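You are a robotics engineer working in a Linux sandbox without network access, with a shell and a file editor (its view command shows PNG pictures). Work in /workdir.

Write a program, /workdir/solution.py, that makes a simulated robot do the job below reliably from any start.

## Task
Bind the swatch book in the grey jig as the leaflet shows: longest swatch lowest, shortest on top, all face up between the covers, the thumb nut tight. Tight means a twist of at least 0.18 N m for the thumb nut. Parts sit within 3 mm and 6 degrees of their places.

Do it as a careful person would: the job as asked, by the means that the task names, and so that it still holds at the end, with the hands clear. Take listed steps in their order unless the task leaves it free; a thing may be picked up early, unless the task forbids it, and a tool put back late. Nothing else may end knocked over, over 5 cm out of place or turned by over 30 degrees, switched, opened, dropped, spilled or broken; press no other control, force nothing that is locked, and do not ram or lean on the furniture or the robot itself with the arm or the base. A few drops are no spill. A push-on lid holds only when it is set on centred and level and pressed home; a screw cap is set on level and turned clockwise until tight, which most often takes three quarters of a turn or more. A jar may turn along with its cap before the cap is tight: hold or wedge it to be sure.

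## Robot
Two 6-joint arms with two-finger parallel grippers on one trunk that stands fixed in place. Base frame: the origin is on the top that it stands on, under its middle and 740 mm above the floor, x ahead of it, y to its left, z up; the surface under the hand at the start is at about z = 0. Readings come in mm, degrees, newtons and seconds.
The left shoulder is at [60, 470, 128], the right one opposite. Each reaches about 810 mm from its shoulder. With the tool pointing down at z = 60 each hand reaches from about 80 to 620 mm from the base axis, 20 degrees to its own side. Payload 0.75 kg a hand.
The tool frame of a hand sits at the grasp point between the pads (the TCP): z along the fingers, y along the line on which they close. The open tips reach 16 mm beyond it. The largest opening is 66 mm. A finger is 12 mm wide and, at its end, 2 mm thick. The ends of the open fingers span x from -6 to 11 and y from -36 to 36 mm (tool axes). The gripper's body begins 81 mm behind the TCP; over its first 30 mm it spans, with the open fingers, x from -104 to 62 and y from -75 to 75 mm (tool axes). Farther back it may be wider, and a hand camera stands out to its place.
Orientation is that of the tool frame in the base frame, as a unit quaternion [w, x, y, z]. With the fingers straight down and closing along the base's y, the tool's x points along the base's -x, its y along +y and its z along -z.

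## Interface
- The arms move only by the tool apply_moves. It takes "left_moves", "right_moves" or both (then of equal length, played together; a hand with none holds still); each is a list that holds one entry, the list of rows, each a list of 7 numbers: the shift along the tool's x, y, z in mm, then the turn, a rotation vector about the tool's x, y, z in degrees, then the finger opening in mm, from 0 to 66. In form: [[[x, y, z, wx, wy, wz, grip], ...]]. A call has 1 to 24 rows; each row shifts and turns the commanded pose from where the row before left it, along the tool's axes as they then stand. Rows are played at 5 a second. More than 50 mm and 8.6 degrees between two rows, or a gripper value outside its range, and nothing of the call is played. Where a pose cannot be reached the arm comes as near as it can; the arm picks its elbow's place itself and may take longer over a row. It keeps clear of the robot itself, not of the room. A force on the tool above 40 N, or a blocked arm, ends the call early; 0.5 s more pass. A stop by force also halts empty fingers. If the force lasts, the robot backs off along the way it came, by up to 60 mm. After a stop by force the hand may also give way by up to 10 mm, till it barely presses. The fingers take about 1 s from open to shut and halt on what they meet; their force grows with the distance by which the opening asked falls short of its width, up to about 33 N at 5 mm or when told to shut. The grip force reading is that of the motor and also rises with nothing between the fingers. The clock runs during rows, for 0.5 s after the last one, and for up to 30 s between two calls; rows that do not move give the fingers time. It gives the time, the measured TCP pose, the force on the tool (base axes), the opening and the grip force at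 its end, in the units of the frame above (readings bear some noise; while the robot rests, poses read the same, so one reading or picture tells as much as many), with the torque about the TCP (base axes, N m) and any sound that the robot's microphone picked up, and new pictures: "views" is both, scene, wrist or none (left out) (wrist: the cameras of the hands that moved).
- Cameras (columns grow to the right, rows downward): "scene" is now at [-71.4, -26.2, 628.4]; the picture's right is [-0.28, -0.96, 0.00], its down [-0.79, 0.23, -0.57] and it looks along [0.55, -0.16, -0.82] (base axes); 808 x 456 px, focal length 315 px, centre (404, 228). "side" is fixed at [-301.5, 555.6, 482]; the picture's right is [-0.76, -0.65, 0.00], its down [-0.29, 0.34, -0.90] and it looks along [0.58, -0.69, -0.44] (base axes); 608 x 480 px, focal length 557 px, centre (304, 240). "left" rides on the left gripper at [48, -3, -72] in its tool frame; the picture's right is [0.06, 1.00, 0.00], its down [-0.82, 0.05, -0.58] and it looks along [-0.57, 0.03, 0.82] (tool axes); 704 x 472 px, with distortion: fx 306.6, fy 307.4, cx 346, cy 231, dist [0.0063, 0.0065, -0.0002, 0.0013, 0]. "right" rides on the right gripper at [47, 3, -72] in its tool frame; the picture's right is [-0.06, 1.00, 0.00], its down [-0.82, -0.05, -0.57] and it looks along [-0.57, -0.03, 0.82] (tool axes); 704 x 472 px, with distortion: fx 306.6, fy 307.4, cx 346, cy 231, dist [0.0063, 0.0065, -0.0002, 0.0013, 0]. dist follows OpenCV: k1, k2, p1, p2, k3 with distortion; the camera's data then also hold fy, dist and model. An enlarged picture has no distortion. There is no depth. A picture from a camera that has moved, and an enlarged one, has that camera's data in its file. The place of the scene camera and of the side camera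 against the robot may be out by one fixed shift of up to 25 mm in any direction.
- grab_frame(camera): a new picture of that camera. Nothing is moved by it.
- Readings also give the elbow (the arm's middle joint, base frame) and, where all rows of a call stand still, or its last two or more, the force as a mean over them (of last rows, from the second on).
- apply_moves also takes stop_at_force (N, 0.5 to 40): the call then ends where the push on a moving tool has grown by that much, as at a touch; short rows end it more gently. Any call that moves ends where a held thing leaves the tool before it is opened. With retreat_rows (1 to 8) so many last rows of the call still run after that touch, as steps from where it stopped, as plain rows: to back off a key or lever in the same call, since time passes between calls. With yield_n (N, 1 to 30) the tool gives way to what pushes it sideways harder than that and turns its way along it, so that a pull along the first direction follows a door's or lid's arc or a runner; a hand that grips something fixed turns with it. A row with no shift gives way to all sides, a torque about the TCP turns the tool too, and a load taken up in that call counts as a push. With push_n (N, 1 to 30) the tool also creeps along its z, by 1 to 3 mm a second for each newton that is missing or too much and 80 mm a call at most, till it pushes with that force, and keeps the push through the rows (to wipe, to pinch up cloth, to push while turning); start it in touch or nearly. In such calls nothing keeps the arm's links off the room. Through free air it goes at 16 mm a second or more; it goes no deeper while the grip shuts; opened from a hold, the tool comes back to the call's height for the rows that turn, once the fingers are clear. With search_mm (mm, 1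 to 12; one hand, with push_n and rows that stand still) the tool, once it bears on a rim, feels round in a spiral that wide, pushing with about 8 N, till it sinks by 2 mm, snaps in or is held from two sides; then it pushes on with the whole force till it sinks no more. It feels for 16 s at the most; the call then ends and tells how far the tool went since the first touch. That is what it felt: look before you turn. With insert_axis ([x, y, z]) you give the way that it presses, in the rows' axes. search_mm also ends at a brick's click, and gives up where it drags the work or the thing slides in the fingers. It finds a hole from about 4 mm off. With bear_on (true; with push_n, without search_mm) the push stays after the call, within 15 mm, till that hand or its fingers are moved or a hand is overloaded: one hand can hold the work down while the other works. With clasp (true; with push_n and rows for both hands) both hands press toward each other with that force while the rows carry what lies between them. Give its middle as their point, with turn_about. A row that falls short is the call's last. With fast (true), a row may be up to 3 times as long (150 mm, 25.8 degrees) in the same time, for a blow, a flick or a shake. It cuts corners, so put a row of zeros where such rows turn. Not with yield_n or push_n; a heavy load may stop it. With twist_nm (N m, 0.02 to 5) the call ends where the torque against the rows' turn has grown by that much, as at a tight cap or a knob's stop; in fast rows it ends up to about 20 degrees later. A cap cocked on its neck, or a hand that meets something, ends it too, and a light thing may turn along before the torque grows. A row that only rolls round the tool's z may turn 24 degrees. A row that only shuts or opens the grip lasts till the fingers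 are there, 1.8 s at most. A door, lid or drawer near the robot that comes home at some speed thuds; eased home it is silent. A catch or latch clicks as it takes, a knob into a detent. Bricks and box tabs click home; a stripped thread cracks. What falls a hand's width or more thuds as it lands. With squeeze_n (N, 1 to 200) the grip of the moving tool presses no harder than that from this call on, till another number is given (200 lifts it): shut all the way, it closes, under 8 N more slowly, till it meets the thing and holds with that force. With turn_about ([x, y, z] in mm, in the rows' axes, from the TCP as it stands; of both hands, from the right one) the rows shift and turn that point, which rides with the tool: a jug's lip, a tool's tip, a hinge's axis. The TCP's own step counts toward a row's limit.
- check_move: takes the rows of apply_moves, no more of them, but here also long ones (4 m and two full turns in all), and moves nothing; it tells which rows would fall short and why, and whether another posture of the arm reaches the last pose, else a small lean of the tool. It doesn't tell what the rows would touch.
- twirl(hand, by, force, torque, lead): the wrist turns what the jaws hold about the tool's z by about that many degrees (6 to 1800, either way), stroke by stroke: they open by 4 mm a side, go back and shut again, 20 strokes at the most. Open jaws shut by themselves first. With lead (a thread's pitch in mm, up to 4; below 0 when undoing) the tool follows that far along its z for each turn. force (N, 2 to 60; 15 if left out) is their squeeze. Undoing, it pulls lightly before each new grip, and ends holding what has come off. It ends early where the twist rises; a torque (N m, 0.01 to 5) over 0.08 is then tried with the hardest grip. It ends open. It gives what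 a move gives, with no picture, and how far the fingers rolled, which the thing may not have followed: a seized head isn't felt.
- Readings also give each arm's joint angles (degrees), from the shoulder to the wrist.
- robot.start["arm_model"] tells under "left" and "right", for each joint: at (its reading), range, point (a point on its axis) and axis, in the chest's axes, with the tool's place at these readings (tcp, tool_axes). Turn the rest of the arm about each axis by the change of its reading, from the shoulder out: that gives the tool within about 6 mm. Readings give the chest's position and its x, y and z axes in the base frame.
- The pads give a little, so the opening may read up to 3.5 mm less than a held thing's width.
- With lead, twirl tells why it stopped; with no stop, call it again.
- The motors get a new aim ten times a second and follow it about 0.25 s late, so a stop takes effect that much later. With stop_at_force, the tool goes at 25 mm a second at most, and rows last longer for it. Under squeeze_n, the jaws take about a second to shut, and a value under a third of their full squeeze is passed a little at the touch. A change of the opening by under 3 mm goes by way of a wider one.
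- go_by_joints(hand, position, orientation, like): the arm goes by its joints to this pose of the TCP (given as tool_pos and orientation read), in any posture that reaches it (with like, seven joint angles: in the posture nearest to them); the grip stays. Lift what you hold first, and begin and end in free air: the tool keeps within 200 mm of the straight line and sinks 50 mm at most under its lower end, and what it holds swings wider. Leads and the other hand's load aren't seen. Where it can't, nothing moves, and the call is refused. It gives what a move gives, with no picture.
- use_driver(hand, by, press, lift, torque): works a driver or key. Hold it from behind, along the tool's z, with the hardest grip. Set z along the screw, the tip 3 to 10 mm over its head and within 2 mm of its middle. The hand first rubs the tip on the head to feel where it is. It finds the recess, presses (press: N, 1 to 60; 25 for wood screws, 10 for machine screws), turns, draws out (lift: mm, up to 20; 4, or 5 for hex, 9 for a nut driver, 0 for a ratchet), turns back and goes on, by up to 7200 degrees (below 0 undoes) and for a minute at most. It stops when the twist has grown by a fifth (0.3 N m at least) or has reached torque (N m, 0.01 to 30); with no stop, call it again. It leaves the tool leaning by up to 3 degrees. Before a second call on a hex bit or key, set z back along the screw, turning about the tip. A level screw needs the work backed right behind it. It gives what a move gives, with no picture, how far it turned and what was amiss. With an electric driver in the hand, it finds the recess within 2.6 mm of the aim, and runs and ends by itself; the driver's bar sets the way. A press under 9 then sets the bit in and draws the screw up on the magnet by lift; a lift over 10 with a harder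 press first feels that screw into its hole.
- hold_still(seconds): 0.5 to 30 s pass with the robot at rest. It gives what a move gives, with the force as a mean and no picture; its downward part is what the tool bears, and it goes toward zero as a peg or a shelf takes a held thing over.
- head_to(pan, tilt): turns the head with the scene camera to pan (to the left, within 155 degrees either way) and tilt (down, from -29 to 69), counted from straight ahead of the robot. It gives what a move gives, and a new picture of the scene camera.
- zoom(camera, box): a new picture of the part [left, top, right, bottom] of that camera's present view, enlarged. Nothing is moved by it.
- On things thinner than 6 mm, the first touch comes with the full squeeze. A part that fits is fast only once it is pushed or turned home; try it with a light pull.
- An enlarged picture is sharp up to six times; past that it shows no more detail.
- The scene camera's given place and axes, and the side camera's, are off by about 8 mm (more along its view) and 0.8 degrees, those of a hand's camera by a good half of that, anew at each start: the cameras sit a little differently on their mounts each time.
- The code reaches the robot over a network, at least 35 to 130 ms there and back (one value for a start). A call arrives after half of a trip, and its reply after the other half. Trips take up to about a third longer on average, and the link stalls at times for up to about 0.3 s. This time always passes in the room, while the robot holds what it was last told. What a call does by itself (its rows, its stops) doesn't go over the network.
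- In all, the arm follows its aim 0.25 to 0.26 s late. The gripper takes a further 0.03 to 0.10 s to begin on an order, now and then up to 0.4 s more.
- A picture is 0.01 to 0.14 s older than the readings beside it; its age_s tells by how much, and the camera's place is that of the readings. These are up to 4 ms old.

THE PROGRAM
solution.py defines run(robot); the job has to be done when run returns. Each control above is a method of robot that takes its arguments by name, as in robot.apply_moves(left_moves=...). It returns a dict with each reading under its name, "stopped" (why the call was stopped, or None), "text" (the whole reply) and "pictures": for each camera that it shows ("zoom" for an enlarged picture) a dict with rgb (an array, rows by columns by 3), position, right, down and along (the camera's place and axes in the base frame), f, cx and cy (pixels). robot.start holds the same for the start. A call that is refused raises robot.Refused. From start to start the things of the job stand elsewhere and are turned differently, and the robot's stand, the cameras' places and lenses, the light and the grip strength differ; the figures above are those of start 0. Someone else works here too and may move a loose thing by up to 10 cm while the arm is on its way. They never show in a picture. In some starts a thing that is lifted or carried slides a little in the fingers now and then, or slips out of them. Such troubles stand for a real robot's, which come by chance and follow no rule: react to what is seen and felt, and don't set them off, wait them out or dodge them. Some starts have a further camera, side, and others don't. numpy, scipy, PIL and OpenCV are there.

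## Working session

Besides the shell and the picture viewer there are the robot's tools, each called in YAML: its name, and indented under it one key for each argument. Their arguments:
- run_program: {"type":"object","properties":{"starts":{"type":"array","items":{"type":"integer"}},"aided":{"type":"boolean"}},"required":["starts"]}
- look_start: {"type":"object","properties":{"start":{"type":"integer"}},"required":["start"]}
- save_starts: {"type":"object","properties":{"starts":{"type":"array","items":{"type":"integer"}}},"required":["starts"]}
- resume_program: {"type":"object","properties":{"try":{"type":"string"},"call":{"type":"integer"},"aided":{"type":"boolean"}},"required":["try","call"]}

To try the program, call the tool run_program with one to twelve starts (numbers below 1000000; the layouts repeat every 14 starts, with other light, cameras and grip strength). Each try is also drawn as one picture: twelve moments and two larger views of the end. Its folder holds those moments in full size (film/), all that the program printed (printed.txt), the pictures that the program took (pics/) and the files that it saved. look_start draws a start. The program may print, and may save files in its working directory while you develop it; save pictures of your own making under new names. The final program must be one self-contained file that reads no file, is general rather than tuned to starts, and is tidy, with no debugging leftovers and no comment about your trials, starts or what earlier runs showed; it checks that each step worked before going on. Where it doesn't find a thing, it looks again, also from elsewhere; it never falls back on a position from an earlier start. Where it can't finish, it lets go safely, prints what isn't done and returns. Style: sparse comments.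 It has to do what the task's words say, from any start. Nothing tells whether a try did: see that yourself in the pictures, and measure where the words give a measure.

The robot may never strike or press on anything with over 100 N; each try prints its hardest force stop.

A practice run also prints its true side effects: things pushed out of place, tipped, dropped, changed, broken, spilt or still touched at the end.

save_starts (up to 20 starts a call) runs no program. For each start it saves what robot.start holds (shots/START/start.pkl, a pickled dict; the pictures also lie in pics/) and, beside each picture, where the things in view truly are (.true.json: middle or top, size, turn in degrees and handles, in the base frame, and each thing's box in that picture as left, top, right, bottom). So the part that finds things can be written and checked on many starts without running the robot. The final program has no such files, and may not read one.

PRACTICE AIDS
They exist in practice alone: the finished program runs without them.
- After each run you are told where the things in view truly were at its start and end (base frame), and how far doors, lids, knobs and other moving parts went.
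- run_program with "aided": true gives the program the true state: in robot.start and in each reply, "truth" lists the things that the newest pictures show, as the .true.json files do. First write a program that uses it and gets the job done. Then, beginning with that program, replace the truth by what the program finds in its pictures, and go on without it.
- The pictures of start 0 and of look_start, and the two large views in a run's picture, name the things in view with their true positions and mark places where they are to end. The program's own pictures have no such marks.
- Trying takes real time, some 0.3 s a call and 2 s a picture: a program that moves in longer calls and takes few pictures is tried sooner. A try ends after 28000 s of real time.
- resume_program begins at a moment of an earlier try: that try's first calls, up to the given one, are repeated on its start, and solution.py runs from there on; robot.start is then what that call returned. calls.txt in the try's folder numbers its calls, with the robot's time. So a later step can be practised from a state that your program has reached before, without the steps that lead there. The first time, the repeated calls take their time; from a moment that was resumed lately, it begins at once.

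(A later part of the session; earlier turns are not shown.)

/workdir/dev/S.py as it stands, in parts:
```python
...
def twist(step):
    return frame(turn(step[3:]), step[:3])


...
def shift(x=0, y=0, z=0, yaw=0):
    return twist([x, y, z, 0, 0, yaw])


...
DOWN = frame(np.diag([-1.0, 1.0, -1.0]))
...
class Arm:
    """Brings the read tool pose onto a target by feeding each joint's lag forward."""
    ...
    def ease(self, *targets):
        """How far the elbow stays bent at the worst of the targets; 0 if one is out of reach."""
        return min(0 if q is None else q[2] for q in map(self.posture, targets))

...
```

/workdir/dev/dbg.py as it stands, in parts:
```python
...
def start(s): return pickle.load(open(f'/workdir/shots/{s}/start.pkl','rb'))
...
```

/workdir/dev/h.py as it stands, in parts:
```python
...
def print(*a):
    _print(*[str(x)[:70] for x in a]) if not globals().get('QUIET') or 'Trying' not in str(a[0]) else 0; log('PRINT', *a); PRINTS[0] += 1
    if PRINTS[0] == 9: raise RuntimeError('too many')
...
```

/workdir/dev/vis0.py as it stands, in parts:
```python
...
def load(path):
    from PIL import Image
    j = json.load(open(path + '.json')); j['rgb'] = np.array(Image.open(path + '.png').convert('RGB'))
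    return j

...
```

```bash
cd /workdir/dev; cat src/f_hand.py
```

```text
class Hand(Arm):
    """An arm with its camera. Places are kept as this hand sees them, since each arm reads a little off."""

    def __init__(self, robot, name):
        super().__init__(robot, name)
        self.lens = Shot(robot.start['pictures'][name])
        self.nominal = self.mount = inv(self.read) @ self.lens.pose
        self.offset = np.eye(4)
        self.jig = self.jig_lean = self.pitch = None
        self.part = self.held = None

    def shot(self, fingers=True, box=None):
        if box is None:
            shot = Shot(self.robot.grab_frame(camera=self.name)['pictures'][self.name])
        else:
            shot = Shot(self.robot.zoom(camera=self.name, box=[int(v) for v in box])['pictures']['zoom'])
        self.read = shot.pose @ inv(self.nominal)
        shot.pose = self.pose @ self.mount
        if fingers:
            hide_fingers(shot, self.pose, self.width + 1)
        return shot

    def close_up(self, place, reach):
        """An enlarged picture of all that lies within reach of a place."""
        centre = act(inv(self.pose @ self.mount), place)
        half = np.clip(reach * self.lens.f[0] / centre[2], 40, 150) * np.array([1.5, 1])
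        middle = np.clip(self.lens.project(centre), half, self.lens.rgb.shape[1::-1] - half)
        return self.shot(box=np.r_[middle - half, middle + half])

    def park(self, forward=0):
        spot = shift(300 + forward, 330 * self.side, 260) @ DOWN
        if norm(spot[:3, 3] - self.read[:3, 3]) > 25:
            self.travel(spot, within=20)

    def rise(self, height):
        if self.read[2, 3] < height - 8:
            self.goto(self.within_reach(shift(z=height - self.read[2, 3]) @ self.pose), within=10)

    def calibrate(self):
        """Finds how the camera really sits from the outline of the fingers."""
        for forward in (0, -70, 50, -35):
            self.park(forward)
            shot = self.shot(fingers=False)
            fit = locate(shot, self.pose, finger_shape(self.width), [6, 4, 6, 0.45, 0.45, 0.45],
                         gaps=(3, 2.5, 2, 1.5, 1, 0.7, 0.5))
            if min(fit.support(0), fit.support(1)) > 0.8:
                self.mount = inv(fit.pose) @ shot.pose
                return
        raise Trouble('the %s camera does not show its fingers' % self.name)

    def align(self, seen, known):
        """Takes a thing whose turn is known as the measure of the hand's own, and returns its place anew."""
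        before = self.pose
        self.lean = square(known[:3, :3] @ seen[:3, :3].T @ self.lean)
        return frame(square(known[:3, :3]), (self.pose @ inv(before) @ seen)[:3, 3])

    def see_jig(self, spread):
        """Measures the jig from where the hand is, and returns the picture."""
        shot = self.shot()
        fit = Fit(shot, self.jig, jig_shape, np.minimum(spread, [1.5, 1.5, 1.5, 0.5, 0.5, 0.5]))
        if max(spread) > 4 or min(fit.support(), fit.support(1)) < 0.9:
            fit = max(fit, locate(shot, self.jig, jig_shape, spread), key=lambda fit: fit.support() + fit.support(1))
        if fit.support() < 0.6:
            raise Trouble('the %s camera does not show the jig' % self.name)
        self.jig, self.jig_lean = self.align(fit.pose, self.jig), self.lean
        shot.pose = self.pose @ self.mount
        return shot

    def see(self, part, guess, spread, shot=None, wider=None):
        """Measures a part near a guess. If the match is not a clear one, it also searches wider."""
        fits = []
        for reach in [spread, wider] if wider else [spread]:
            shot = self.close_up(guess[:3, 3], 25 + 2 * reach[0]) if part.close_up else shot or self.shot()
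            fit = part.find(shot, guess, reach)
            if part.shown_by(fit) and (not fits or part.merit(fit) > part.merit(fits[0]) + 0.1):
                fits.append(fit)
            if fits and part.merit(fits[0]) > 0.85:
                break
        if not fits:
            raise Trouble('the %s is not where it was' % part.name)
        return fits[-1]

    def holds(self, part):
        return any(width - 5 < self.width < width + 3 for width in part.widths) and self.grip < self.width

    def check_hold(self):
        if not self.holds(self.part):
            raise Trouble('the %s has slipped out' % self.part.name)

    def see_held(self, spread):
        """Measures how the held part sits in the fingers, and returns how far it has shifted in them."""
        self.check_hold()
        before, fit = self.held, self.see(self.part, self.pose @ self.held, spread, wider=[8, 2, 7, 3, 8, 2])
        self.held = inv(self.pose) @ fit.pose
        return norm((self.held - before)[:3, 3])

    def seize(self, part, pose, pitch, slide=0):
        """Comes down on a part by sight and shuts the fingers on it."""
        def corrected(spread, wider=None):
            try:
                return self.see(part, pose, spread, wider=wider).pose
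            except Trouble:
                if norm((pose - self.jig)[:2, 3]) > 10:  # between the walls a card's head may lie in deep shadow
                    raise
                return pose

        def come_down(height, slack, **options):
            """Sinks to this height over the grasp, and returns by how much something held the tips up."""
            arrived = self.sink(pose @ shift(z=height) @ grasp, (0, 0, FINGER_TIP), **options)
            short = 0 if arrived else (inv(pose) @ self.pose)[2, 3] - grasp[2, 3] - height
            if short > slack:
                raise Trouble('there is no room for the fingers beside the %s' % part.name)
            return short

        on_pile = over(self.jig, pose) and part is not BACK
        below = -0.5 if on_pile else np.clip(pose[2, 3] - part.thickness - 5, 0, part.bite)
        grasp, width = part.grasp(pitch, slide, below), part.widths[slide == BY_POST]
        self.travel(shift(z=30) @ pose @ grasp, within=3)
        pose = corrected([4, 4, 4, 1.5, 1.5, 1.5], [8, 8, 10, 4, 4, 3])
        if part is not NUT and tilt_of(pose) < 3:
            pose = self.align(pose, levelled(pose))
        self.grip = min(width + 18, 66)
        self.move(shift(z=7) @ pose @ shift(z=10) @ grasp)
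        come_down(10, 3, within=2)
        pose = corrected([1.5, 1.5, 1.5, 0.7, 0.7, 0.7])
        if come_down(0, part.thickness + below + 1.5, press=7) > below + 1:
            self.set_grip(width + 2)  # beside a leaning card, a wide open finger meets the table too soon
            come_down(0, part.thickness + below + 1.5, within=3, press=4)
        self.part, self.held = part, inv(self.pose) @ pose
        self.set_grip(0)
        if not self.holds(part):
            raise Trouble('the fingers missed the %s' % part.name)

    def drag(self, card, pose, pitch, by):
        """Draws a card along its length with the shut fingertips pressed on its leading end."""
        lead = 25 if by > 0 else HEAD + 25 - card.length - card.heel
        touch = levelled(pose) @ card.grasp(pitch, lead, -card.thickness)
        self.set_grip(0)
        self.travel(shift(z=15) @ touch, within=3)
        self.sink(shift(z=-2) @ touch, TIPS[0], within=3, press=4)
        step = self.pose[:3, :3].T @ levelled(pose)[:3, 0] * by / 24
        if self.play([[*step, 0, 0, 0, 0]] * 24, push_n=3):
            self.resume()

    def feel(self):
        """Feels the held part onto what lies under it, then touches down anew to leave the hand without a load."""
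        if self.play(self.pause(6), push_n=5, search_mm=4) and self.play([[0, 0, 3, 0, 0, 0, 0]] * 2, stop_at_force=1):
            self.resume()

    def let_go(self):
        if self.grip < 66:
            self.set_grip(66)
        self.part = self.held = None
```

```bash
cd /workdir/dev; cat src/g_job.py; cat build.py
```

```text
class Binder:
    CRUISE = 105
    AIMS = [(0, 0), (0, 0), (0, 2), (0, -2), (2, 0), (-2, 0)]
    VANTAGES = [(0, 0, 52), (-110, 0, 48), (90, 0, 56)]
    LOOKOUTS = [(0, 0, 0), (15, 0, 25), (-15, 10, -10)]

    def __init__(self, robot):
        self.robot = robot
        self.hands = [Hand(robot, 'left'), Hand(robot, 'right')]
        self.jig = self.plan = self.colours = self.nut = self.fitter = None
        self.camera_lift = self.surveys = 0
        self.post = np.zeros(2)
        self.height = RAIL_TOP

    def survey(self):
        """Maps the table from the head, each time with the head and the arms placed differently."""
        forward, pan, tilt = self.VANTAGES[self.surveys % len(self.VANTAGES)]
        self.surveys += 1
        for hand in self.hands:
            hand.park(forward)
        scene = Shot(self.robot.head_to(pan=pan, tilt=tilt)['pictures']['scene'])
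        shots = []
        for xs in ((40, 370), (300, 660)):
            for ys in ((-640, 30), (-30, 640)):
                uv = scene.pixels(np.eye(4), block(xs, ys, [RAIL_TOP]))
                box = np.r_[np.maximum(uv.min(0), 0), np.minimum(uv.max(0), scene.rgb.shape[1::-1])]
                shots.append(Shot(self.robot.zoom(camera='scene', box=[int(v) for v in box])['pictures']['zoom']))
        if self.jig is None:
            fit = Plan(shots).find_jig()
            if fit is None:
                raise Trouble('the jig is not to be seen')
            self.jig, self.camera_lift = shift(*fit.pose[:2, 3], 0, yaw_of(fit.pose)), -fit.pose[2, 3]
        for shot in shots:
            shot.pose[2, 3] += self.camera_lift
        self.plan = Plan(shots)

    def prepare(self):
        for hand in self.hands:
            hand.calibrate()
        self.jig = None
        self.survey()
        self.colours, self.nut = self.plan.card_colours(), next(iter(self.plan.find_nuts()), None)
        for hand in self.hands:
            self.call_on(hand)
            hand.jig = self.jig
            hand.travel(hand.within_reach(self.jig @ shift(-120, 0, 130) @ DOWN))
            hand.see_jig([20, 20, 10, 2.5, 2.5, 3])
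            hand.offset = shift(*(hand.jig[:3, 3] - self.jig[:3, 3]))
            hand.pitch = next((pitch for pitch, least in ((0, 42), (10, 42), (20, 28))
                               if self.ease_at_jig(hand, CARDS[1], pitch) > least), None)

    def call_on(self, hand):
        for other in self.hands:
            if other is not hand:
                other.park()

    def nearest(self):
        return max(self.hands, key=lambda hand: hand.side * self.jig[1, 3])

    def on_jig(self, part, pose):
        """The poses that a part seen over the jig may have: flat on the pile, or with its head propped up."""
        spot, yaw = self.plan.pixels(pose, [0, 0, 0]), yaw_of(pose)
        flat = self.plan.place(spot, self.height + part.thickness, yaw)
        if part is NUT:
            return [flat, pose]
        pitch = np.degrees(np.arcsin((POST_TOP - self.height) / (part.length - HEAD)))
        propped = self.plan.place(spot, POST_TOP + part.thickness, yaw) @ twist([0, 0, 0, 0, -pitch, 0])
        return sorted([flat, propped], key=lambda pose: norm((pose - self.jig)[:2, 3]))

    def whereabouts(self, part, missed):
        """The likeliest place of a part on the map, leaving places where it was missed for last."""
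        if part is BACK:
            places = self.plan.find_back_cover()
        elif part is NUT:
            places = [pose for pose in self.plan.find_nuts() if self.nut is None or norm((pose - self.nut)[:2, 3]) < 300]
        else:
            places = self.plan.find_card(part, self.colours)
        if not places:
            raise Trouble('the %s is not to be seen' % part.name)
        if over(self.jig, places[0] @ part.middle):
            places = self.on_jig(part, places[0])
        return min(places, key=lambda pose: sum(norm((pose - miss)[:3, 3]) < 15 for miss in missed))

    def facing(self, hand, part, pose):
        """The nut is round: the hand takes it so that its body points away from the back of the table."""
        if part is not NUT:
            return pose
        return shift(*pose[:3, 3], hand.side * np.interp(pose[0, 3], [250, 420], [-60, 70]))

    def tool_at(self, hand, part, pose, pitch, slide=0):
        return self.facing(hand, part, hand.offset @ pose) @ part.grasp(pitch, slide)

    def ease_at(self, hand, tool):
        return hand.ease(tool, shift(z=80) @ tool)

    def ease_at_jig(self, hand, part, pitch):
        return hand.ease(*(hand.jig @ shift(z=z) @ part.grasp(pitch) for z in (RAIL_TOP, POST_TOP + 25)))

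    def way_for(self, part, pose, failed):
        """The hand to take a part with, its pitch and its slide, and whether it can fit the part held that way."""
        ways, off_jig = [], not over(self.jig, pose @ part.middle)
        for way in product(self.hands, (0, 10, 20, 30, -15), part.slides):
            hand, pitch, slide = way
            tool = self.tool_at(hand, part, pose, pitch, slide)
            ease = self.ease_at(hand, tool)
            direct = hand.pitch is not None and 0 <= pitch <= 20 and not slide and ease > 24 and off_jig
            onward = self.ease_at_jig(hand, part, pitch) if direct else 0
            direct, ease = onward > 24, min(ease, onward) if onward > 24 else ease
            merit = 100 * direct + min(ease, 42) + 0.05 * ease - 0.5 * abs(pitch) - 0.15 * abs(slide)
            if ease:
                merit -= sum(40 * (way == other) + 130 * np.exp(-((slide - other[2]) / 40) ** 2) for other in failed)
                ways.append((merit - 300 * fouls(hand.offset @ self.jig, tool), way, direct, tool))
        for _, way, direct, tool in sorted(ways, key=lambda way: -way[0]):
            self.call_on(way[0])
            if not way[0].meets_itself(tool):
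                return way, direct
        raise Trouble('the %s is out of reach' % part.name)

    def look_for(self, hand, part, place, looks):
        """The part's pose as the hand's camera shows it, from another side on each new look."""
        guess = self.facing(hand, part, hand.offset @ place)
        hand.travel(hand.within_reach(levelled(guess) @ shift(*self.LOOKOUTS[looks % len(self.LOOKOUTS)]) @ part.lookout))
        fit = hand.see(part, guess, [18, 18, 5 if part is NUT else 10, 2.5, 2.5, 4], wider=[22, 22, 18, 10, 8, 6])
        if part is NUT:
            return fit.pose
        if not part.is_whole_in(fit):
            raise Trouble('this is not the %s' % part.name)
        return hand.align(fit.pose, levelled(fit.pose)) if tilt_of(fit.pose) < 4 else fit.pose

    def set_aside(self, hand):
        """Lays the held part on the bare table, where a hand that reaches the jig can take it. Returns that place."""
        def reaches(arm, pose):
            return self.ease_at(arm, pose) > 35 and not arm.meets_itself(shift(-10) @ pose)

        part = hand.part
        takers = [arm for arm in self.hands if arm.pitch is not None and self.ease_at_jig(arm, part, arm.pitch) > 24]
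        with suppress(Trouble):
            hand.see_held([2, 2, 2, 2, 3, 1.5])
        hand.check_hold()
        for spot in self.plan.bare_spots(part):
            tool = self.facing(hand, part, hand.offset @ spot) @ inv(hand.held)
            if reaches(hand, tool) and any(reaches(arm, self.tool_at(arm, part, spot, arm.pitch)) for arm in takers):
                break
        else:
            raise Trouble('there is no room to lay the %s down' % part.name)
        hand.travel(shift(z=70) @ tool)
        hand.goto(shift(z=20) @ tool, within=4)
        hand.sink(shift(z=0 if part is NUT else 1.5) @ tool, within=3, press=7)
        hand.let_go()
        hand.rise(self.CRUISE)
        return spot

    def carrying(self, hand, x, y, bottom):
        """The tool's pose that holds the part level with its underside at this height."""
        return hand.jig @ shift(x, y, bottom + hand.part.thickness) @ inv(hand.held)

    def carried(self, hand):
        """Where the middle of the underside of the held part's hole is, in the jig's frame."""
        return act(inv(hand.jig) @ hand.pose @ hand.held, [0, 0, -hand.part.thickness])

    def threaded(self, hand):
        *aside, bottom = self.carried(hand)
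        if hand.part is NUT:
            return norm(aside - self.post) < 3.5 and bottom < POST_TOP - 3
        return norm(aside - self.post) < 7 and bottom < (WALL_TOP - 3 if hand.part is BACK else POST_TOP - 2.5)

    def bring_down(self, hand, place, bottom, **options):
        hole = act(hand.held, [0, 0, -hand.part.thickness])
        return hand.sink(self.carrying(hand, *place, bottom), hole, **options)

    def nudge(self, hand, forward):
        hand.move(shift(*forward * hand.jig[:3, 0]) @ hand.pose, step=8, learn=False)

    def see_post(self, hand, shot):
        fit = locate(shot, hand.jig @ shift(*self.post / 2, POST_TOP), tip_shape, [2.5, 2, 0, 0, 0, 0],
                     gaps=(1.5, 1, 0.7, 0.5), count=400)
        x, y = (inv(hand.jig) @ fit.pose)[:2, 3]
        if fit.support() > 0.7 and fit.outline.seen.mean() > 0.45 and -4.5 < x < 3.5 and abs(y) < 3:
            self.post = np.array([x, y])

    def sight(self, hand, part, pitch, back=0):
        """Measures the jig and the post with the empty hand in the very pose in which it will hold the part over them:
        the part hides both, and the arm's errors repeat. Returns the picture."""
        perch = shift(-back, 0, POST_TOP + 10 + part.thickness) @ part.grasp(pitch)
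        hand.lean = hand.jig_lean
        hand.rise(self.CRUISE - 10)
        for _ in range(3):
            hand.travel(hand.jig @ perch, within=3)
            shot = hand.see_jig([6, 6, 6, 1.5, 1.5, 1.5])
            if hand.miss(hand.jig @ perch) < 6:
                break
        self.see_post(hand, shot)
        return shot

    def hover(self, hand, place):
        """Measures the part in the fingers and holds it level, just over its place."""
        hand.lean = hand.jig_lean
        for _ in range(3):
            hand.travel(self.carrying(hand, *place, POST_TOP + 18), within=4)
            self.fitter = hand
            hand.see_held([3, 1, 2, 2, 3, 1])
            if hand.miss(self.carrying(hand, *place, POST_TOP + 18)) < 5:
                break
        self.bring_down(hand, place, POST_TOP + 4, within=0.6)

    def put_in(self, hand):
        """Brings the held part down over the post's tip, or the back cover between the walls."""
        part = hand.part
        for aim in self.AIMS:
            place = np.add((-2.5, 0) if part is BACK else self.post, aim)
            self.hover(hand, place)
            for bottom in {BACK: [WALL_TOP - 9], NUT: [POST_TOP - 7]}.get(part, [POST_TOP - 3, POST_TOP - 8]):
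                self.bring_down(hand, place, bottom, within=3, press=5 if part is NUT else 8)
                if hand.see_held([1, 0.5, 2.5, 1, 4, 1]) > 2:  # a card that meets the tip swivels in the fingers
                    break
            if part is NUT and not self.threaded(hand):
                hand.feel()
                hand.see_held([1, 0.5, 2.5, 1, 4, 1])
            if self.threaded(hand):
                return
            hand.goto(shift(z=12) @ hand.pose, within=6)
        raise Trouble('the %s does not go in' % part.name)

    def lower(self, hand):
        """Takes the held card down between the walls until the fingertips almost touch the pile, and lets go."""
        card = hand.part
        for back in (1.5, 3) if card is BACK else (0.3, 1.5, -0.3, 2.5):
            overhang = -act(inv(hand.held), TIPS)[:, 2].min() - card.thickness
            floor = self.height + (2 if card is BACK else np.clip(overhang + 1, 1.5, 3 if card is FRONT else 5))
            self.bring_down(hand, [-back, 0], floor, within=1.5, press=7)
            with suppress(Trouble):  # the card's head may lie in deep shadow
                hand.see_held([1, 0.5, 2.5, 1, 4, 1])
            if self.carried(hand)[2] < min(floor + 3, WALL_TOP - 0.5):
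                break
            hand.move(self.carrying(hand, -back, 0, self.carried(hand)[2] + 4), step=8, learn=False)
        if card is BACK:  # its tail only drops behind the rail's end stop once its head is at the wall
            self.nudge(hand, 4 - self.carried(hand)[0])
        hand.let_go()

    def inspect(self, hand, card):
        """The card's pose in the jig, or None if it is not there."""
        for back in (80, 0) if card is BACK else (0, 45):
            with suppress(Trouble):
                shot = self.sight(hand, card, hand.pitch, back)
                fit = hand.see(card, hand.jig @ shift(z=self.height + card.thickness), [1.5, 1.5, 3, 1, 2, 1.5], shot,
                               wider=[7, 7, 18, 5, 9, 12])
                pose = inv(hand.jig) @ fit.pose
                return pose if pose[2, 3] - card.thickness > self.height - 2.3 else None
        return None

    def settle(self, hand, card):
        """Lowers the card onto the pile and takes it again until it lies flat and square. False if it is not there."""
        for tries in range(4):
            if hand.part:
                self.lower(hand)
            pose = self.inspect(hand, card)
            if pose is None:
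                return False
            gap, aside = pose[2, 3] - card.thickness - self.height, act(pose, [-60, 0, 0])[1]
            rides = card is BACK and untwist(pose)[4] > 0.3 + 0.3 * tries
            if max(norm(pose[:2, 3]), abs(aside)) < 2.4 + 0.4 * tries and gap < 2 and tilt_of(pose) < 2 and not rides:
                self.height += card.thickness + 0.17
                return True
            hand.seize(card, hand.jig @ pose, hand.pitch)
            if self.threaded(hand):
                hand.move(self.carrying(hand, -0.3, 0, min(self.carried(hand)[2] + 10, POST_TOP - 8)), step=8)
            else:
                hand.rise(self.CRUISE + 10)
                self.put_in(hand)
        raise Trouble('the %s does not lie square' % card.name)

    def see_book(self, hand):
        """The pose of each card of the pile in the jig's frame."""
        hand.lean = hand.jig_lean
        hand.rise(self.CRUISE)
        hand.travel(hand.within_reach(hand.jig @ shift(-135, 0, 125) @ DOWN))
        shot = hand.see_jig([4, 4, 4, 1, 1, 1])
        shot.hide(hand.jig @ shift(z=TOPS[-1] + NUT.thickness), NUT.solid)
        cover = FRONT.find(shot, hand.jig @ shift(z=TOPS[-1]), [2, 1.5, 1.5, 0.5, 1, 25])
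        post = hand.jig @ shift(*(inv(hand.jig) @ cover.pose)[:2, 3])
        fits = [locate(shot, post, stair_shape(layer), [2 * (layer == 0), 0.2, 0.3, 0, 0, 3], gaps=(2, 1.4, 1, 0.7), count=200)
                for layer in range(len(CARDS) - 1)]
        if cover.support(SIDES, TAIL_END) < 0.6 or np.mean([fit.support() for fit in fits]) < 0.7:
            raise Trouble('the book does not show in the jig')
        return [inv(hand.jig) @ fit.pose for fit in (*fits, cover)]

    def pinch(self, hand, poses, layer):
        """Squeezes a card of the pile in line with its neighbours, and pushes them home along the jig's middle."""
        x, z = max(HEAD + 10 - CARDS[layer:layer + 3][-1].length, -100), max(TOPS[layer] - 6, RAIL_TOP + 2)
        grasp = shift(x, 0, z) @ twist([0, 0, 0, 0, -hand.pitch, 0]) @ DOWN @ shift(*-TIPS.mean(0))
        yaws = [yaw_of(pose) for card, pose in zip(CARDS[layer:], poses[layer:]) if HEAD - card.length < x + 6]
        pile = shift(*poses[layer][:2, 3], 0, (min(yaws) + max(yaws)) / 2)
        hand.goto(hand.jig @ pile @ shift(z=TOPS[-1] + 12 - z) @ grasp, within=3)
        with suppress(Trouble):
            hand.see_jig([4, 4, 4, 0.4, 0.4, 0.4])
        if hand.sink(hand.jig @ pile @ grasp, TIPS.mean(0), within=1.5, press=7):
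            hand.set_grip(0)
            hand.move(hand.jig @ shift(4.5) @ grasp, step=8, learn=False)
            along, _, height = act(inv(hand.jig) @ hand.pose, TIPS.mean(0))
            hand.sink(hand.jig @ shift(along - x, 0, height - z) @ grasp, TIPS.mean(0), within=0.7)
            hand.let_go()
        hand.rise(self.CRUISE)

    def square_up(self):
        """Lines the cards up with the jig, from the lowest up. Returns whether any was turned against the others."""
        hand, turned = self.nearest(), False
        self.call_on(hand)
        for squeezes in range(8):
            poses = self.see_book(hand)
            offs = [max(abs((pose @ card.middle)[1, 3]), 0.4 * abs(yaw_of(pose))) for card, pose in zip(CARDS, poses)]
            offs[0] = max(offs[0], 0.7 - poses[0][0, 3])
            askew = np.flatnonzero(np.array(offs) > 1.2 + 0.15 * squeezes)
            if not len(askew):
                return turned
            self.pinch(hand, poses, askew[0])
            turned |= askew[0] > 0
        raise Trouble('the book does not lie square in the jig')

    def take_hold(self, hand, nut, firm):
        """Lets the nut go, turns the hand back and grips anew, deeper if firm. Returns the nut's pose."""
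        hand.part = None
        hand.set_grip(46)
        grasp, pads = shift(*nut[:3, 3], yaw_of(hand.pose @ DOWN)) @ NUT.grasp(below=1.5 * firm), (0, 0, 10)
        if hand.pose[2, 3] < grasp[2, 3] - 3:
            hand.goto(shift(z=8) @ grasp)
        hand.roll(100 * firm - hand.roll_left(-1))
        nut = hand.see(NUT, shift(*nut[:3, 3], yaw_of(hand.pose @ DOWN)), [2, 2, 3], wider=[6, 6, 6]).pose
        grasp = nut @ NUT.grasp(below=3 * firm)
        for _ in range(3):
            if hand.miss(grasp) > 3.5 + firm or hand.pose[2, 3] < grasp[2, 3] - 2:
                hand.goto(shift(z=8) @ grasp)
            hand.sink(grasp, pads, within=1.2)
            if norm((act(hand.pose, pads) - act(grasp, pads))[:2]) < 1.6 and hand.pose[2, 3] > grasp[2, 3] - 2:
                break
        hand.set_grip(0)
        if not hand.holds(NUT):
            raise Trouble('the fingers missed the thumb nut')
        return nut

    def screw(self, hand):
        """Runs the nut down stroke by stroke and tightens it till the twist has twice stopped the hand.
        False if the nut is not on the post."""
        def resists(angle, step, twist_nm):
            return not hand.roll(angle, step, twist_nm=twist_nm) and 'torque' in hand.reply['stopped']

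        if hand.part:
            nut = hand.pose @ hand.held
            resists(min(hand.roll_left(1), 90), 14, 0.1)
        else:
            nut = hand.jig @ shift(*self.post, self.height + 3 + NUT.thickness)
            hand.travel(nut @ shift(z=30) @ NUT.grasp())
            try:
                nut = hand.see(NUT, nut, [5, 5, 5]).pose
            except Trouble:
                return False
        levels, seats, stops, home = [0.28, 0.28, 0.26, 0.24, 0.22, 0.21], 0, 0, None
        for _ in range(20):
            nut = self.take_hold(hand, nut, seats > 0)
            along, _, top = (inv(hand.jig) @ nut)[:3, 3]
            home = along if home is None else home
            if along < home - 2.5:  # the strokes have walked the book out of the jig
                self.nudge(hand, home - along)
                nut = shift(*(home - along) * hand.jig[:3, 0]) @ nut
            if seats < (1 if top - NUT.thickness < self.height + 3 else 3):
                seats = seats + 1 if resists(hand.roll_left(1), 14, 0.1) else 0
                continue
            stops += resists(60, 3, levels.pop(0))
            if stops == 2 or not levels:
                break
        hand.let_go()
        hand.rise(self.CRUISE + 15)
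        if not stops:
            raise Trouble('the thumb nut does not get tight')
        return True

    def recover(self):
        """Frees the hands after a mishap. Returns the place where a held part was laid down, if any."""
        place = None
        for hand in self.hands:
            with suppress(Trouble):
                if hand.part and hand.holds(hand.part) and not self.threaded(hand):
                    hand.rise(self.CRUISE)
                    place, self.fitter = self.set_aside(hand), None
            hand.let_go()
            with suppress(Trouble):
                hand.rise(self.CRUISE)
        return place

    def fetch(self, part, place, missed, failed):
        """Brings a part into the jig. If it has to be laid down on the way, returns that place."""
        missed.append(place)
        if norm((place - self.jig)[:2, 3]) < 12 and tilt_of(place) < 1:  # it has dropped into place
            self.fitter = self.nearest()
            return None
        failed_here = [way for where, way in failed if norm((where - place)[:2, 3]) < 30]
        (hand, pitch, slide), direct = self.way_for(part, place, failed_here)
        if direct:
            self.sight(hand, part, pitch)
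        pose = self.look_for(hand, part, place, len(missed) - 1)
        missed.pop()
        if len(failed_here) > 1 and part in CARDS[1:] and not over(self.jig, place):
            failed.clear()
            hand.drag(part, pose, pitch, self.plan.way_out(part, place))
            raise Trouble('the %s was wedged and has been drawn out' % part.name)
        failed.append((place, (hand, pitch, slide)))
        hand.seize(part, pose, pitch, slide)
        failed.pop()
        hand.rise(self.CRUISE)
        return self.put_in(hand) if direct else self.set_aside(hand)

    def add(self, part):
        """Finds a part and fits it, starting afresh after whatever goes wrong."""
        self.fitter, place, missed, failed = None, None, [], []
        for tries in range(14):
            try:
                if self.fitter is None:
                    if place is None and tries:
                        self.survey()
                    place = self.fetch(part, self.whereabouts(part, missed) if place is None else place, missed, failed)
                    if place is not None:
                        continue
                if self.screw(self.fitter) if part is NUT else self.settle(self.fitter, part):
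                    return
                self.fitter = None
                raise Trouble('the %s is not in the jig' % part.name)
            except Trouble as trouble:
                print('Trying again:', trouble)
                place = self.recover()
        raise Trouble('the %s could not be fitted' % part.name)

    def finish(self):
        """Tightening twists the book; turning single cards back can in turn ease the nut."""
        if self.square_up():
            if not self.screw(self.nearest()):
                raise Trouble('the thumb nut does not show on the book')
            self.square_up()

    def persist(self, step):
        for left in (2, 1, 0):
            try:
                return step()
            except Trouble as trouble:
                if not left:
                    raise
                print('Trying again:', trouble)
                self.recover()


def run(robot):
    binder = Binder(robot)
    undone = CARDS + [NUT]
    try:
        binder.persist(binder.prepare)
        while undone:
            if undone[0] is NUT:
                binder.persist(binder.square_up)
            binder.add(undone[0])
            undone.pop(0)
        binder.persist(binder.finish)
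        print('The swatch book is bound.')
    except (Trouble, robot.Refused) as trouble:
        print('Not done: %s. Still to be fitted: %s.' % (trouble, ', '.join(part.name for part in undone) or 'nothing'))
    try:
        binder.recover()
        for hand in binder.hands:
            hand.park()
    except (Trouble, robot.Refused) as trouble:
        print('Could not withdraw:', trouble)
import glob,sys
src=''.join(open(f).read() for f in sorted(glob.glob('/workdir/dev/src/*.py')))
open('/workdir/dev/S.py','w').write(src)
if len(sys.argv)>1:
    open('/workdir/solution.py','w').write(src+('' if sys.argv[1]=='final' else ''.join('\n\n'+open(f).read() for f in sys.argv[1:])))
```

```bash
cd /workdir/dev; cat h.py; echo -----; cat drop.py; echo -----; cat drop2.py; echo -----; cat expA.py; echo ----; cat expB.py; echo ----; cat mk.py; echo ----; cat rep.py; ls ../runs | tail -30; ls ../shots | head -50
```

```text
import re, pickle, sys, time, traceback
np.set_printoptions(precision=1, suppress=True, linewidth=200)
LOG, SHOTS, FITS, JOINTS, STATES = [], [], [], [], {}
def log(*a): LOG.append(' '.join(str(x) for x in a))
_print = print
PRINTS = [0]
def print(*a):
    _print(*[str(x)[:70] for x in a]) if not globals().get('QUIET') or 'Trying' not in str(a[0]) else 0; log('PRINT', *a); PRINTS[0] += 1
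    if PRINTS[0] == 9: raise RuntimeError('too many')
def caller():
    f, names = sys._getframe(2), []
    while f and len(names) < 2:
        if f.f_code.co_name not in ('locate', 'find', 'sink', 'bring_down', 'see', '<listcomp>', 'wrapped', '<genexpr>'): names.append(f.f_code.co_name)
        f = f.f_back
    return '/'.join(names[::-1])
_fit = Fit.__init__
BINDER = []
def fit_init(self, shot, guess, shape, spread, start=None):
    _fit(self, shot, guess, shape, spread, start)
    if not hasattr(shot, 'index'):
        shot.index = len(SHOTS)
        SHOTS.append(cv2.imencode('.png', shot.rgb.clip(0, 255).astype(np.uint8), [cv2.IMWRITE_PNG_COMPRESSION, 1])[1])
    what = getattr(getattr(shape, '__self__', None), 'name', shape.__name__)
    meta = dict(pose=shot.pose.copy(), f=shot.f, centre=shot.centre, dist=shot.dist, clear=np.packbits(shot.clear), size=shot.clear.shape)
    FITS.append((caller(), what, shot.index, meta, guess, spread, self.pose))
    if 'find_' not in caller() and what != '<lambda>': log('  #%d' % (len(FITS) - 1), caller(), what, untwist(self.pose), 'd', untwist(inv(guess) @ self.pose), 'sup', [round(float(self.support(p)), 2) for p in np.unique(self.outline.parts)])
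Fit.__init__ = fit_init
CALLS, TRUTH = [0], []
class Counting:
    def __init__(self, robot): self._r = robot
    def __getattr__(self, name):
        v = getattr(self._r, name)
        if not callable(v) or name == 'Refused': return v
        def wrapped(**k):
            CALLS[0] += 1
            if CALLS[0] > 2200: raise RuntimeError('too long')
            r = v(**k)
            if 'push_n' in k or 'stop_at_force' in k: log('  FEEL', [l for l in r['text'].split('\n') if not re.match(r'(left|right|chest|head|t:)', l)])
            if k.get('twist_nm'): log('  TWIST', k['twist_nm'], [r[n + '_moment'] for n in ('left', 'right') if n + '_moves' in k])
            if name == 'head_to' and r.get('truth'): TRUTH[:] = r['truth']
            if r.get('stopped'): log('  STOPPED', name, r['stopped'])
            if name == 'check_move':
                if 'every row' not in r['text']: log('  CHECK', r['text'][:150])
            elif name not in ('apply_moves', 'grab_frame', 'zoom', 'head_to'): log('  ', name, k, r['text'][-300:].replace('\n', ' | '))
            elif 'sound' in r['text'] or 'heard' in r['text']: log('  SOUND', [l for l in r['text'].split('\n') if 'sound' in l or 'heard' in l])
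            return r
        return wrapped
_move = Arm.move
def move(self, *targets, **k):
    q0, aim0, sag0 = self.q.copy(), self.aim.copy(), self.sag.copy()
    ok = _move(self, *targets, **k)
    JOINTS.append((self.name, caller(), self.part is not None, q0, aim0, sag0, self.joints_for(targets[-1], margin=-9), self.aim.copy(), self.q.copy(), self.reply['t'], self.reply[self.name + '_wrist_force']))
    if k.get('step', 35) < 20 or not ok:
        extra = ''
        if self.part is not None: extra = 'part %s' % untwist(inv(self.jig) @ self.pose @ self.held)
        log('    mv', caller(), 'miss', (self.pose[:3, 3] - targets[-1][:3, 3]), 'F', self.reply[self.name + '_wrist_force'], 'w', self.width, extra)
    return ok
Arm.move = move
_sink = Arm.sink
def sink(self, target, point=(0, 0, 0), **k):
    steps, play = [], self.play
    def rec(rows, **o):
        r = play(rows, **o); steps.append(act(self.pose, point) - act(target, point)); return r
    self.play = rec
    steps.append(act(self.pose, point) - act(target, point))
    try: ok = _sink(self, target, point, **k)
    finally: del self.play
    log('    sink', caller(), ok, ' '.join('%.1f,%.1f,%.1f' % tuple(e) for e in steps), 'rot', untwist(self.pose @ inv(target))[3:], 'F', self.reply[self.name + '_wrist_force'], 'elbow %.0f' % self.q[2])
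    return ok
Arm.sink = sink
def traced(cls, name):
    inner = getattr(cls, name)
    def wrapped(self, *a, **k):
        log('%s %s call %d t %.0f' % (name, [getattr(x, 'name', '') for x in (self, *a) if hasattr(x, 'name')], CALLS[0], max(h.reply['t'] for h in BINDER[0].hands)))
        if name == 'add': PRINTS[0] = 0
        if name in ('add', 'screw', 'finish', 'square_up'):
            STATES[CALLS[0]] = pickle.dumps(({n: v for n, v in vars(self).items() if n not in ('robot', 'hands', 'plan', 'fitter')},
                                             [{n: getattr(v, 'name', v) if n == 'part' else v for n, v in vars(h).items() if n not in ('robot', 'reply', 'lens')} for h in self.hands]))
        try: r = inner(self, *a, **k)
        except Trouble as t:
            log('TROUBLE in', name, t); raise
        if name == 'inspect' and r is not None: log('   IN JIG', untwist(r), 'want z', self.height + a[1].thickness, 'post', self.post)
        if name == 'see_book': log('   BOOK x %.1f post' % r[0][0, 3], r[-1][:2, 3], 'yaws', np.array([yaw_of(p) for p in r]), 'mid', np.array([(p @ c.middle)[1, 3] for p, c in zip(r, CARDS)]))
        if name == 'take_hold': log('   NUT', untwist(inv(a[0].jig) @ r)[:3], 'in tool', (inv(a[0].pose) @ r)[:3, 3], 'w', a[0].width, 'ff', a[0].reply[a[0].name + '_finger_force'])
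        if name == 'sight': log('   POST', self.post, 'jig', untwist(a[0].jig))
        if name == 'put_in': log('   PUT', untwist(inv(a[0].jig) @ a[0].pose @ a[0].held), 'post', self.post)
        if name == 'whereabouts': log('   PLACE', untwist(inv(self.jig) @ r))
        if name == 'set_aside': log('   SPOT', untwist(r))
        if name == 'way_for': log('   way', r[0][0].name, r[0][1:], r[1])
        return r
    setattr(cls, name, wrapped)
for n in ('survey', 'add', 'whereabouts', 'way_for', 'set_aside', 'sight', 'put_in', 'hover', 'lower', 'inspect', 'screw', 'recover', 'finish', 'square_up', 'pinch', 'see_book', 'take_hold'):
    if hasattr(Binder, n): traced(Binder, n)
traced(Hand, 'seize')
_init = Binder.__init__
def init(self, robot): _init(self, robot); BINDER[:] = [self]
Binder.__init__ = init
_run = run
def run(robot):
    t0 = time.time()
    try: (globals().get('experiment') or _run)(Counting(robot))
    except Exception:
        log(traceback.format_exc()); print(traceback.format_exc()[-200:])
    finally:
        log('END real %.0f calls %d' % (time.time() - t0, CALLS[0]))
        open('log.txt', 'w').write('\n'.join(LOG)); pickle.dump((SHOTS, FITS), open('rec.pkl', 'wb')); pickle.dump((JOINTS, STATES), open('more.pkl', 'wb'))

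def restore(robot, blob):
    mine, hands = pickle.loads(blob)
    for v in hands:
        v['lean'], v['jig_lean'] = square(v['lean']), square(v['jig_lean']); v['jig'] = frame(square(v['jig'][:3, :3]), v['jig'][:3, 3])
    b = Binder.__new__(Binder); vars(b).update(mine); b.robot, b.plan, b.hands, b.fitter = robot, None, [], None
    for v in hands:
        h = Hand.__new__(Hand); vars(h).update(v); h.robot = robot; h.reply = {'t': 0}; h.lens = Shot(dict(rgb=np.zeros((472, 704, 3)), f=306.6, cx=346, cy=231, right=[1, 0, 0], down=[0, 1, 0], along=[0, 0, 1], position=[0, 0, 0]))
        h.part = {p.name: p for p in CARDS + [NUT]}.get(h.part); b.hands.append(h)
    BINDER[:] = [b]
    return b
-----
QUIET = True
DROP = dict(left=None, done=set(), rng=None)
_seize2 = Hand.seize
def seize2(self, part, *a, **k):
    _seize2(self, part, *a, **k)
    if DROP['rng'] is None: DROP['rng'] = np.random.default_rng(int(abs(self.robot.start['left_tool_pos'][0] * 1000 + self.robot.start['right_tool_pos'][1] * 10)) + SEED)
    if part.name not in DROP['done'] and WHICH(part):
        DROP['done'].add(part.name); DROP['left'] = int(DROP['rng'].integers(*ROWS))
Hand.seize = seize2
_play2 = Arm.play
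def play2(self, rows, **o):
    if DROP['left'] is None or getattr(self, 'part', None) is None or o or self.grip > 1: return _play2(self, rows, **o)
    if DROP['left'] >= len(rows):
        DROP['left'] -= len(rows); return _play2(self, rows)
    k, DROP['left'] = DROP['left'], None
    rows = [list(r) for r in rows]
    for r in rows[k:]: r[6] = 66
    rest = rows[k + 3:]
    _play2(self, rows[:k + 3] + [[0] * 6 + [66]] * 2 + [[0] * 6 + [0]] * 5)
    T = self.chain(self.aim)[0]
    for r in rest[::-1]: T = T @ inv(twist(r[:6]))
    self.aim = self.solve(T, self.q)
    self.reply = dict(self.reply, stopped='fake slip')
    DROP['last'] = dict(zip([p.name for p in CARDS + [NUT]], ['back cover'] + [c + ' swatch' for c in 'grey blue green yellow orange pink purple white'.split()] + ['front cover', 'thumb nut']))[self.part.name]
    log('DROP', self.part.name, 'in', caller(), 'at', untwist(inv(self.jig) @ self.pose @ self.held), 'call', CALLS[0])
    return False
Arm.play = play2
_survey2 = Binder.survey
def survey2(self):
    _survey2(self)
    cv2.imwrite('plan%02d.jpg' % self.surveys, self.plan.rgb.clip(0, 255).astype(np.uint8)[..., ::-1])
    if DROP.get('last'): log('   TRUE', [(t['name'], t['centre'], t['yaw'], t['tilt']) for t in TRUTH if t['name'] == DROP['last']])
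    log('   MAP %d' % self.surveys)
Binder.survey = survey2
SEED, ROWS, WHICH = 0, (3, 30), lambda part: True
-----
QUIET = True
DROP = dict(done=set(), rng=None)
NAMES = dict(zip([p.name for p in CARDS + [NUT]], ['back cover'] + [c + ' swatch' for c in 'grey blue green yellow orange pink purple white'.split()] + ['front cover', 'thumb nut']))
_seize2 = Hand.seize
def seize2(self, part, *a, **k):
    _seize2(self, part, *a, **k)
    if DROP['rng'] is None: DROP['rng'] = np.random.default_rng(int(abs(self.robot.start['left_tool_pos'][0] * 1000 + self.robot.start['right_tool_pos'][1] * 10)) + SEED)
    if part.name not in DROP['done'] and WHICH(part):
        rng = DROP['rng']; DROP['done'].add(part.name)
        self.move(shift(z=rng.uniform(*HEIGHT)) @ self.pose @ shift(rng.uniform(-12, 12), rng.choice([-1, 1]) * rng.uniform(*ASIDE), 0, rng.uniform(-6, 6)))
        DROP['last'] = NAMES[part.name]
        log('DROP', part.name, 'in', 'lift', 'at', untwist(inv(self.jig) @ self.pose @ self.held), 'call', CALLS[0])
        self.set_grip(66); self.part = None
        raise Trouble('fake slip')
Hand.seize = seize2
_survey2 = Binder.survey
def survey2(self):
    _survey2(self)
    cv2.imwrite('plan%02d.jpg' % self.surveys, self.plan.rgb.clip(0, 255).astype(np.uint8)[..., ::-1])
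    if DROP.get('last'): log('   TRUE', [(t['name'], t['centre'], t['yaw'], t['tilt']) for t in TRUTH if t['name'] == DROP['last']])
    log('   MAP %d' % self.surveys)
Binder.survey = survey2
_fetch2 = Binder.fetch
def fetch2(self, part, place, missed, failed):
    try: return _fetch2(self, part, place, missed, failed)
    except Trouble as t:
        if 'fake' in str(t): failed.clear()
        raise
Binder.fetch = fetch2
def experiment(robot):
    b = Binder(robot); b.persist(b.prepare)
    for part in CARDS[:UPTO]: b.add(part)
    print('done')
del experiment
SEED, HEIGHT, ASIDE, UPTO, WHICH = 1, (15, 70), (0, 40), 3, lambda part: True
-----
_survey2 = Binder.survey
def survey2(self):
    _survey2(self)
    cv2.imwrite('plan%02d.jpg' % self.surveys, self.plan.rgb.clip(0, 255).astype(np.uint8)[..., ::-1])
    log('   TRUE', [(t['name'], t['centre'], t['yaw'], t['tilt']) for t in TRUTH if t['name'] in ('back cover', 'white swatch')])
Binder.survey = survey2
def experiment(robot):
    b = restore(robot, BLOB)
    for h in b.hands: h.take(robot.start); h.resume(); h.grip = 66; h.part = None
    b.survey(); b.add(CARDS[int(np.searchsorted(TOPS, b.height + 1))])
    print('done')
----
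_survey2 = Binder.survey
def survey2(self):
    _survey2(self)
    cv2.imwrite('plan%02d.jpg' % self.surveys, self.plan.rgb.clip(0, 255).astype(np.uint8)[..., ::-1])
    log('   TRUE', [(t['name'], t['centre'], t['yaw'], t['tilt']) for t in TRUTH if t['name'] in ('back cover', 'white swatch')])
Binder.survey = survey2
def experiment(robot):
    b = restore(robot, BLOB)
    for h in b.hands: h.take(robot.start); h.resume(); h.grip = 66; h.part = None
    b.survey(); b.add(CARDS[int(np.searchsorted(TOPS, b.height + 1))])
    print('done')
_way = Binder.way_for
def way2(self, part, pose, failed):
    if not WAYS: failed = [(self.hands[0], 0, 0)]
    WAYS.append(1); return _way(self, part, pose, failed)
Binder.way_for, WAYS = way2, []
----
"""mk.py RUN CALL exp.py : solution.py = core + harness + state + experiment"""
import sys,pickle,subprocess,base64,zlib
sys.path.insert(0,'/workdir/dev')
subprocess.run(['python3','/workdir/dev/build.py'])
from dbg import rundir
_,S=pickle.load(open(rundir(sys.argv[1])+'/more.pkl','rb'))
call=int(sys.argv[2])
if call not in S: print(sorted(S)); sys.exit(1)
open('/tmp/state.py','w').write("import base64,zlib\nBLOB=zlib.decompress(base64.b64decode(%r))\n"%base64.b64encode(zlib.compress(S[call])))
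subprocess.run(['python3','/workdir/dev/build.py','/workdir/dev/h.py','/tmp/state.py',sys.argv[3]])
----
import sys,glob,re
for f in sorted(glob.glob('/workdir/runs/%s*/log.txt'%sys.argv[1])):
    print('==',f.split('/')[-2]); out=''
    for l in open(f):
        l=l.rstrip()
        if l.startswith('DROP'):
            if out: print(out)
            m=re.match(r'DROP (.*) in (.*) at \[(.*)\]',l); v=[float(x) for x in m[3].split()]; out='%s @%.0f,%.0f,%.0f'%(m[1][:5],*v[:3])
        elif l.startswith('   TRUE') and 'T(' not in out:
            m=re.search(r"\[([-\d., ]+)\], ([-\d.]+), ([-\d.]+)",l); out+=' T(%s y%s t%s)'%(m[1].replace('.0','').replace(' ',''),m[2].replace('.0',''),m[3]) if m else ' T(unseen)'
        elif l.startswith('PRINT') and 'fake slip' not in l:
            out+=' |'+re.sub(r'PRINT |Trying again: |the |\d+ mm swatch |back cover |front cover |thumb nut ','',l)[:34]
        elif l.startswith('END'): print(out,l)
039_start0
039_start1
039_start12
039_start13
039_start146
039_start3
039_start4
039_start5
039_start6
039_start7
039_start8
039_start9
041_start7
041_start9
042_start7
043_start1
043_start13
043_start3
043_start7
044_start0
044_start2
044_start4
044_start5
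044_start8
044_start9
045_start9
046_start9
jigfits.pkl
jigs.pkl
jigviews.pkl
0
1
10
1003
11
12
13
14
15
16
17
18
19
2
20
21
22
23
24
25
26
27
3
30
4
44
5
50007
58
6
7
700011
8
9
```

```bash
cd /workdir/dev; python3 build.py; cat > t56.py <<'E'
import pickle,time,numpy as np
from S import *
class R: pass
r=R(); r.start=pickle.load(open('/workdir/shots/0/start.pkl','rb'))
a=Arm(r,'left')
print(a.points[0], a.limits)
for pitch in (0,20,30):
  for d in range(100,760,40):
    T=shift(*(a.points[0,:2]+d*np.array([0.6,-0.8])),10,-53)@twist([0,0,0,0,-pitch,0])@DOWN
    t=time.time(); e=a.ease(T); print(pitch,d,round(e),round(1000*(time.time()-t)),'ms',end=' | ')
  print()
E
python3 t56.py; grep -h "SPOT" ../runs/04[3-6]*/log.txt | awk '{print $2,$3,$4,$5,$6,$7,$8}' | head -70
```

```text
[ 60.  469.9  80.1] [[-175.  175.]
 [-104.   70.]
 [   2.  178.]
 [-175.  175.]
 [-105.  126.]
 [-175.  175.]]
0 100 167 9 ms | 0 140 160 9 ms | 0 180 153 8 ms | 0 220 146 7 ms | 0 260 138 7 ms | 0 300 129 7 ms | 0 340 121 7 ms | 0 380 111 6 ms | 0 420 101 7 ms | 0 460 90 5 ms | 0 500 78 5 ms | 0 540 63 5 ms | 0 580 41 5 ms | 0 620 0 30 ms | 0 660 0 30 ms | 0 700 0 30 ms | 0 740 0 30 ms | 
20 100 0 9 ms | 20 140 172 9 ms | 20 180 166 8 ms | 20 220 159 8 ms | 20 260 152 8 ms | 20 300 144 7 ms | 20 340 136 7 ms | 20 380 128 7 ms | 20 420 119 7 ms | 20 460 109 7 ms | 20 500 99 6 ms | 20 540 87 6 ms | 20 580 74 6 ms | 20 620 58 6 ms | 20 660 32 7 ms | 20 700 0 30 ms | 20 740 0 30 ms | 
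30 100 0 30 ms | 30 140 0 9 ms | 30 180 173 10 ms | 30 220 166 11 ms | 30 260 159 13 ms | 30 300 151 11 ms | 30 340 143 9 ms | 30 380 135 8 ms | 30 420 126 7 ms | 30 460 117 7 ms | 30 500 108 6 ms | 30 540 97 12 ms | 30 580 85 12 ms | 30 620 72 6 ms | 30 660 55 5 ms | 30 700 0 7 ms | 30 740 0 29 ms | 
[115. 72.5 4. 0. 0. 90. ]
[ 126.5 -110.5 4. 0. 0. -80.
[517.7 395.9 4. 0. 0. 50. ]
[ 115. -152.5 5. 0. 0. -90.
[126.5 -95.5 4. 0. 0. -80. ]
[370. -60. 15. 0. 0. 0.] 
[370. -60. 15. 0. 0. 0.] 
[370. -60. 15. 0. 0. 0.] 
[370. -60. 15. 0. 0. 0.] 
[370. -60. 15. 0. 0. 0.] 
[370. -60. 15. 0. 0. 0.] 
[370. -60. 15. 0. 0. 0.] 
[370. -60. 15. 0. 0. 0.] 
[370. -60. 15. 0. 0. 0.] 
[370. -60. 15. 0. 0. 0.] 
[370. -60. 15. 0. 0. 0.] 
[370. -60. 15. 0. 0. 0.] 
[370. -60. 15. 0. 0. 0.] 
[115. 42.5 4. 0. 0. 90. ]
[494.6 306.6 4. 0. 0. -50. ]
[128.5 -76.3 5. 0. 0. -80. ]
[127.6 -71.4 4. 0. 0. -80. ]
[128.5 -91.3 5. 0. 0. -80. ]
[126.5 -80.5 4. 0. 0. -80. ]
[125.5 -74.6 4. 0. 0. -80. ]
[138.4 -27.2 4. 0. 0. 80. ]
[100. -62.5 5. 0. 0. -90. ]
```

View /workdir/runs/046_start9/plan03.jpg

```text
The path /workdir/runs/046_start9/plan03.jpg does not exist. Please provide a valid path.
```

```bash
cd /workdir/dev; ls ../runs/046_start9 ../runs/044_start8; grep -n "TRUE\|SPOT\|way\|PRINT" ../runs/046_start9/log.txt | cut -c1-200
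```

```text
../runs/044_start8:
calls.txt
film
film.png
log.txt
more.pkl
pics
plan01.jpg
plan02.jpg
plan03.jpg
plan04.jpg
plan05.jpg
plan06.jpg
plan07.jpg
plan08.jpg
plan09.jpg
plan10.jpg
plan11.jpg
plan12.jpg
plan13.jpg
plan14.jpg
plan15.jpg
plan16.jpg
plan17.jpg
plans.pkl
printed.txt
rec.pkl
solution.py

../runs/046_start9:
calls.txt
film
film.png
log.txt
more.pkl
pics
plan02.jpg
printed.txt
rec.pkl
solution.py
2:   TRUE [('back cover', [452.0, 262.0, 43.0], 5.0, 0), ('white swatch', [355.0, 259.0, 18.0], -91.0, 0)]
6:way_for ['back cover'] call 8 t 95
7:   way left (0, 75) False
22:   SPOT [100.  -62.5   5.    0.    0.  -90. ]
23:way_for ['back cover'] call 39 t 180
24:   way left (0, 0) True
56:PRINT done
```

View /workdir/runs/046_start9/plan02.jpg

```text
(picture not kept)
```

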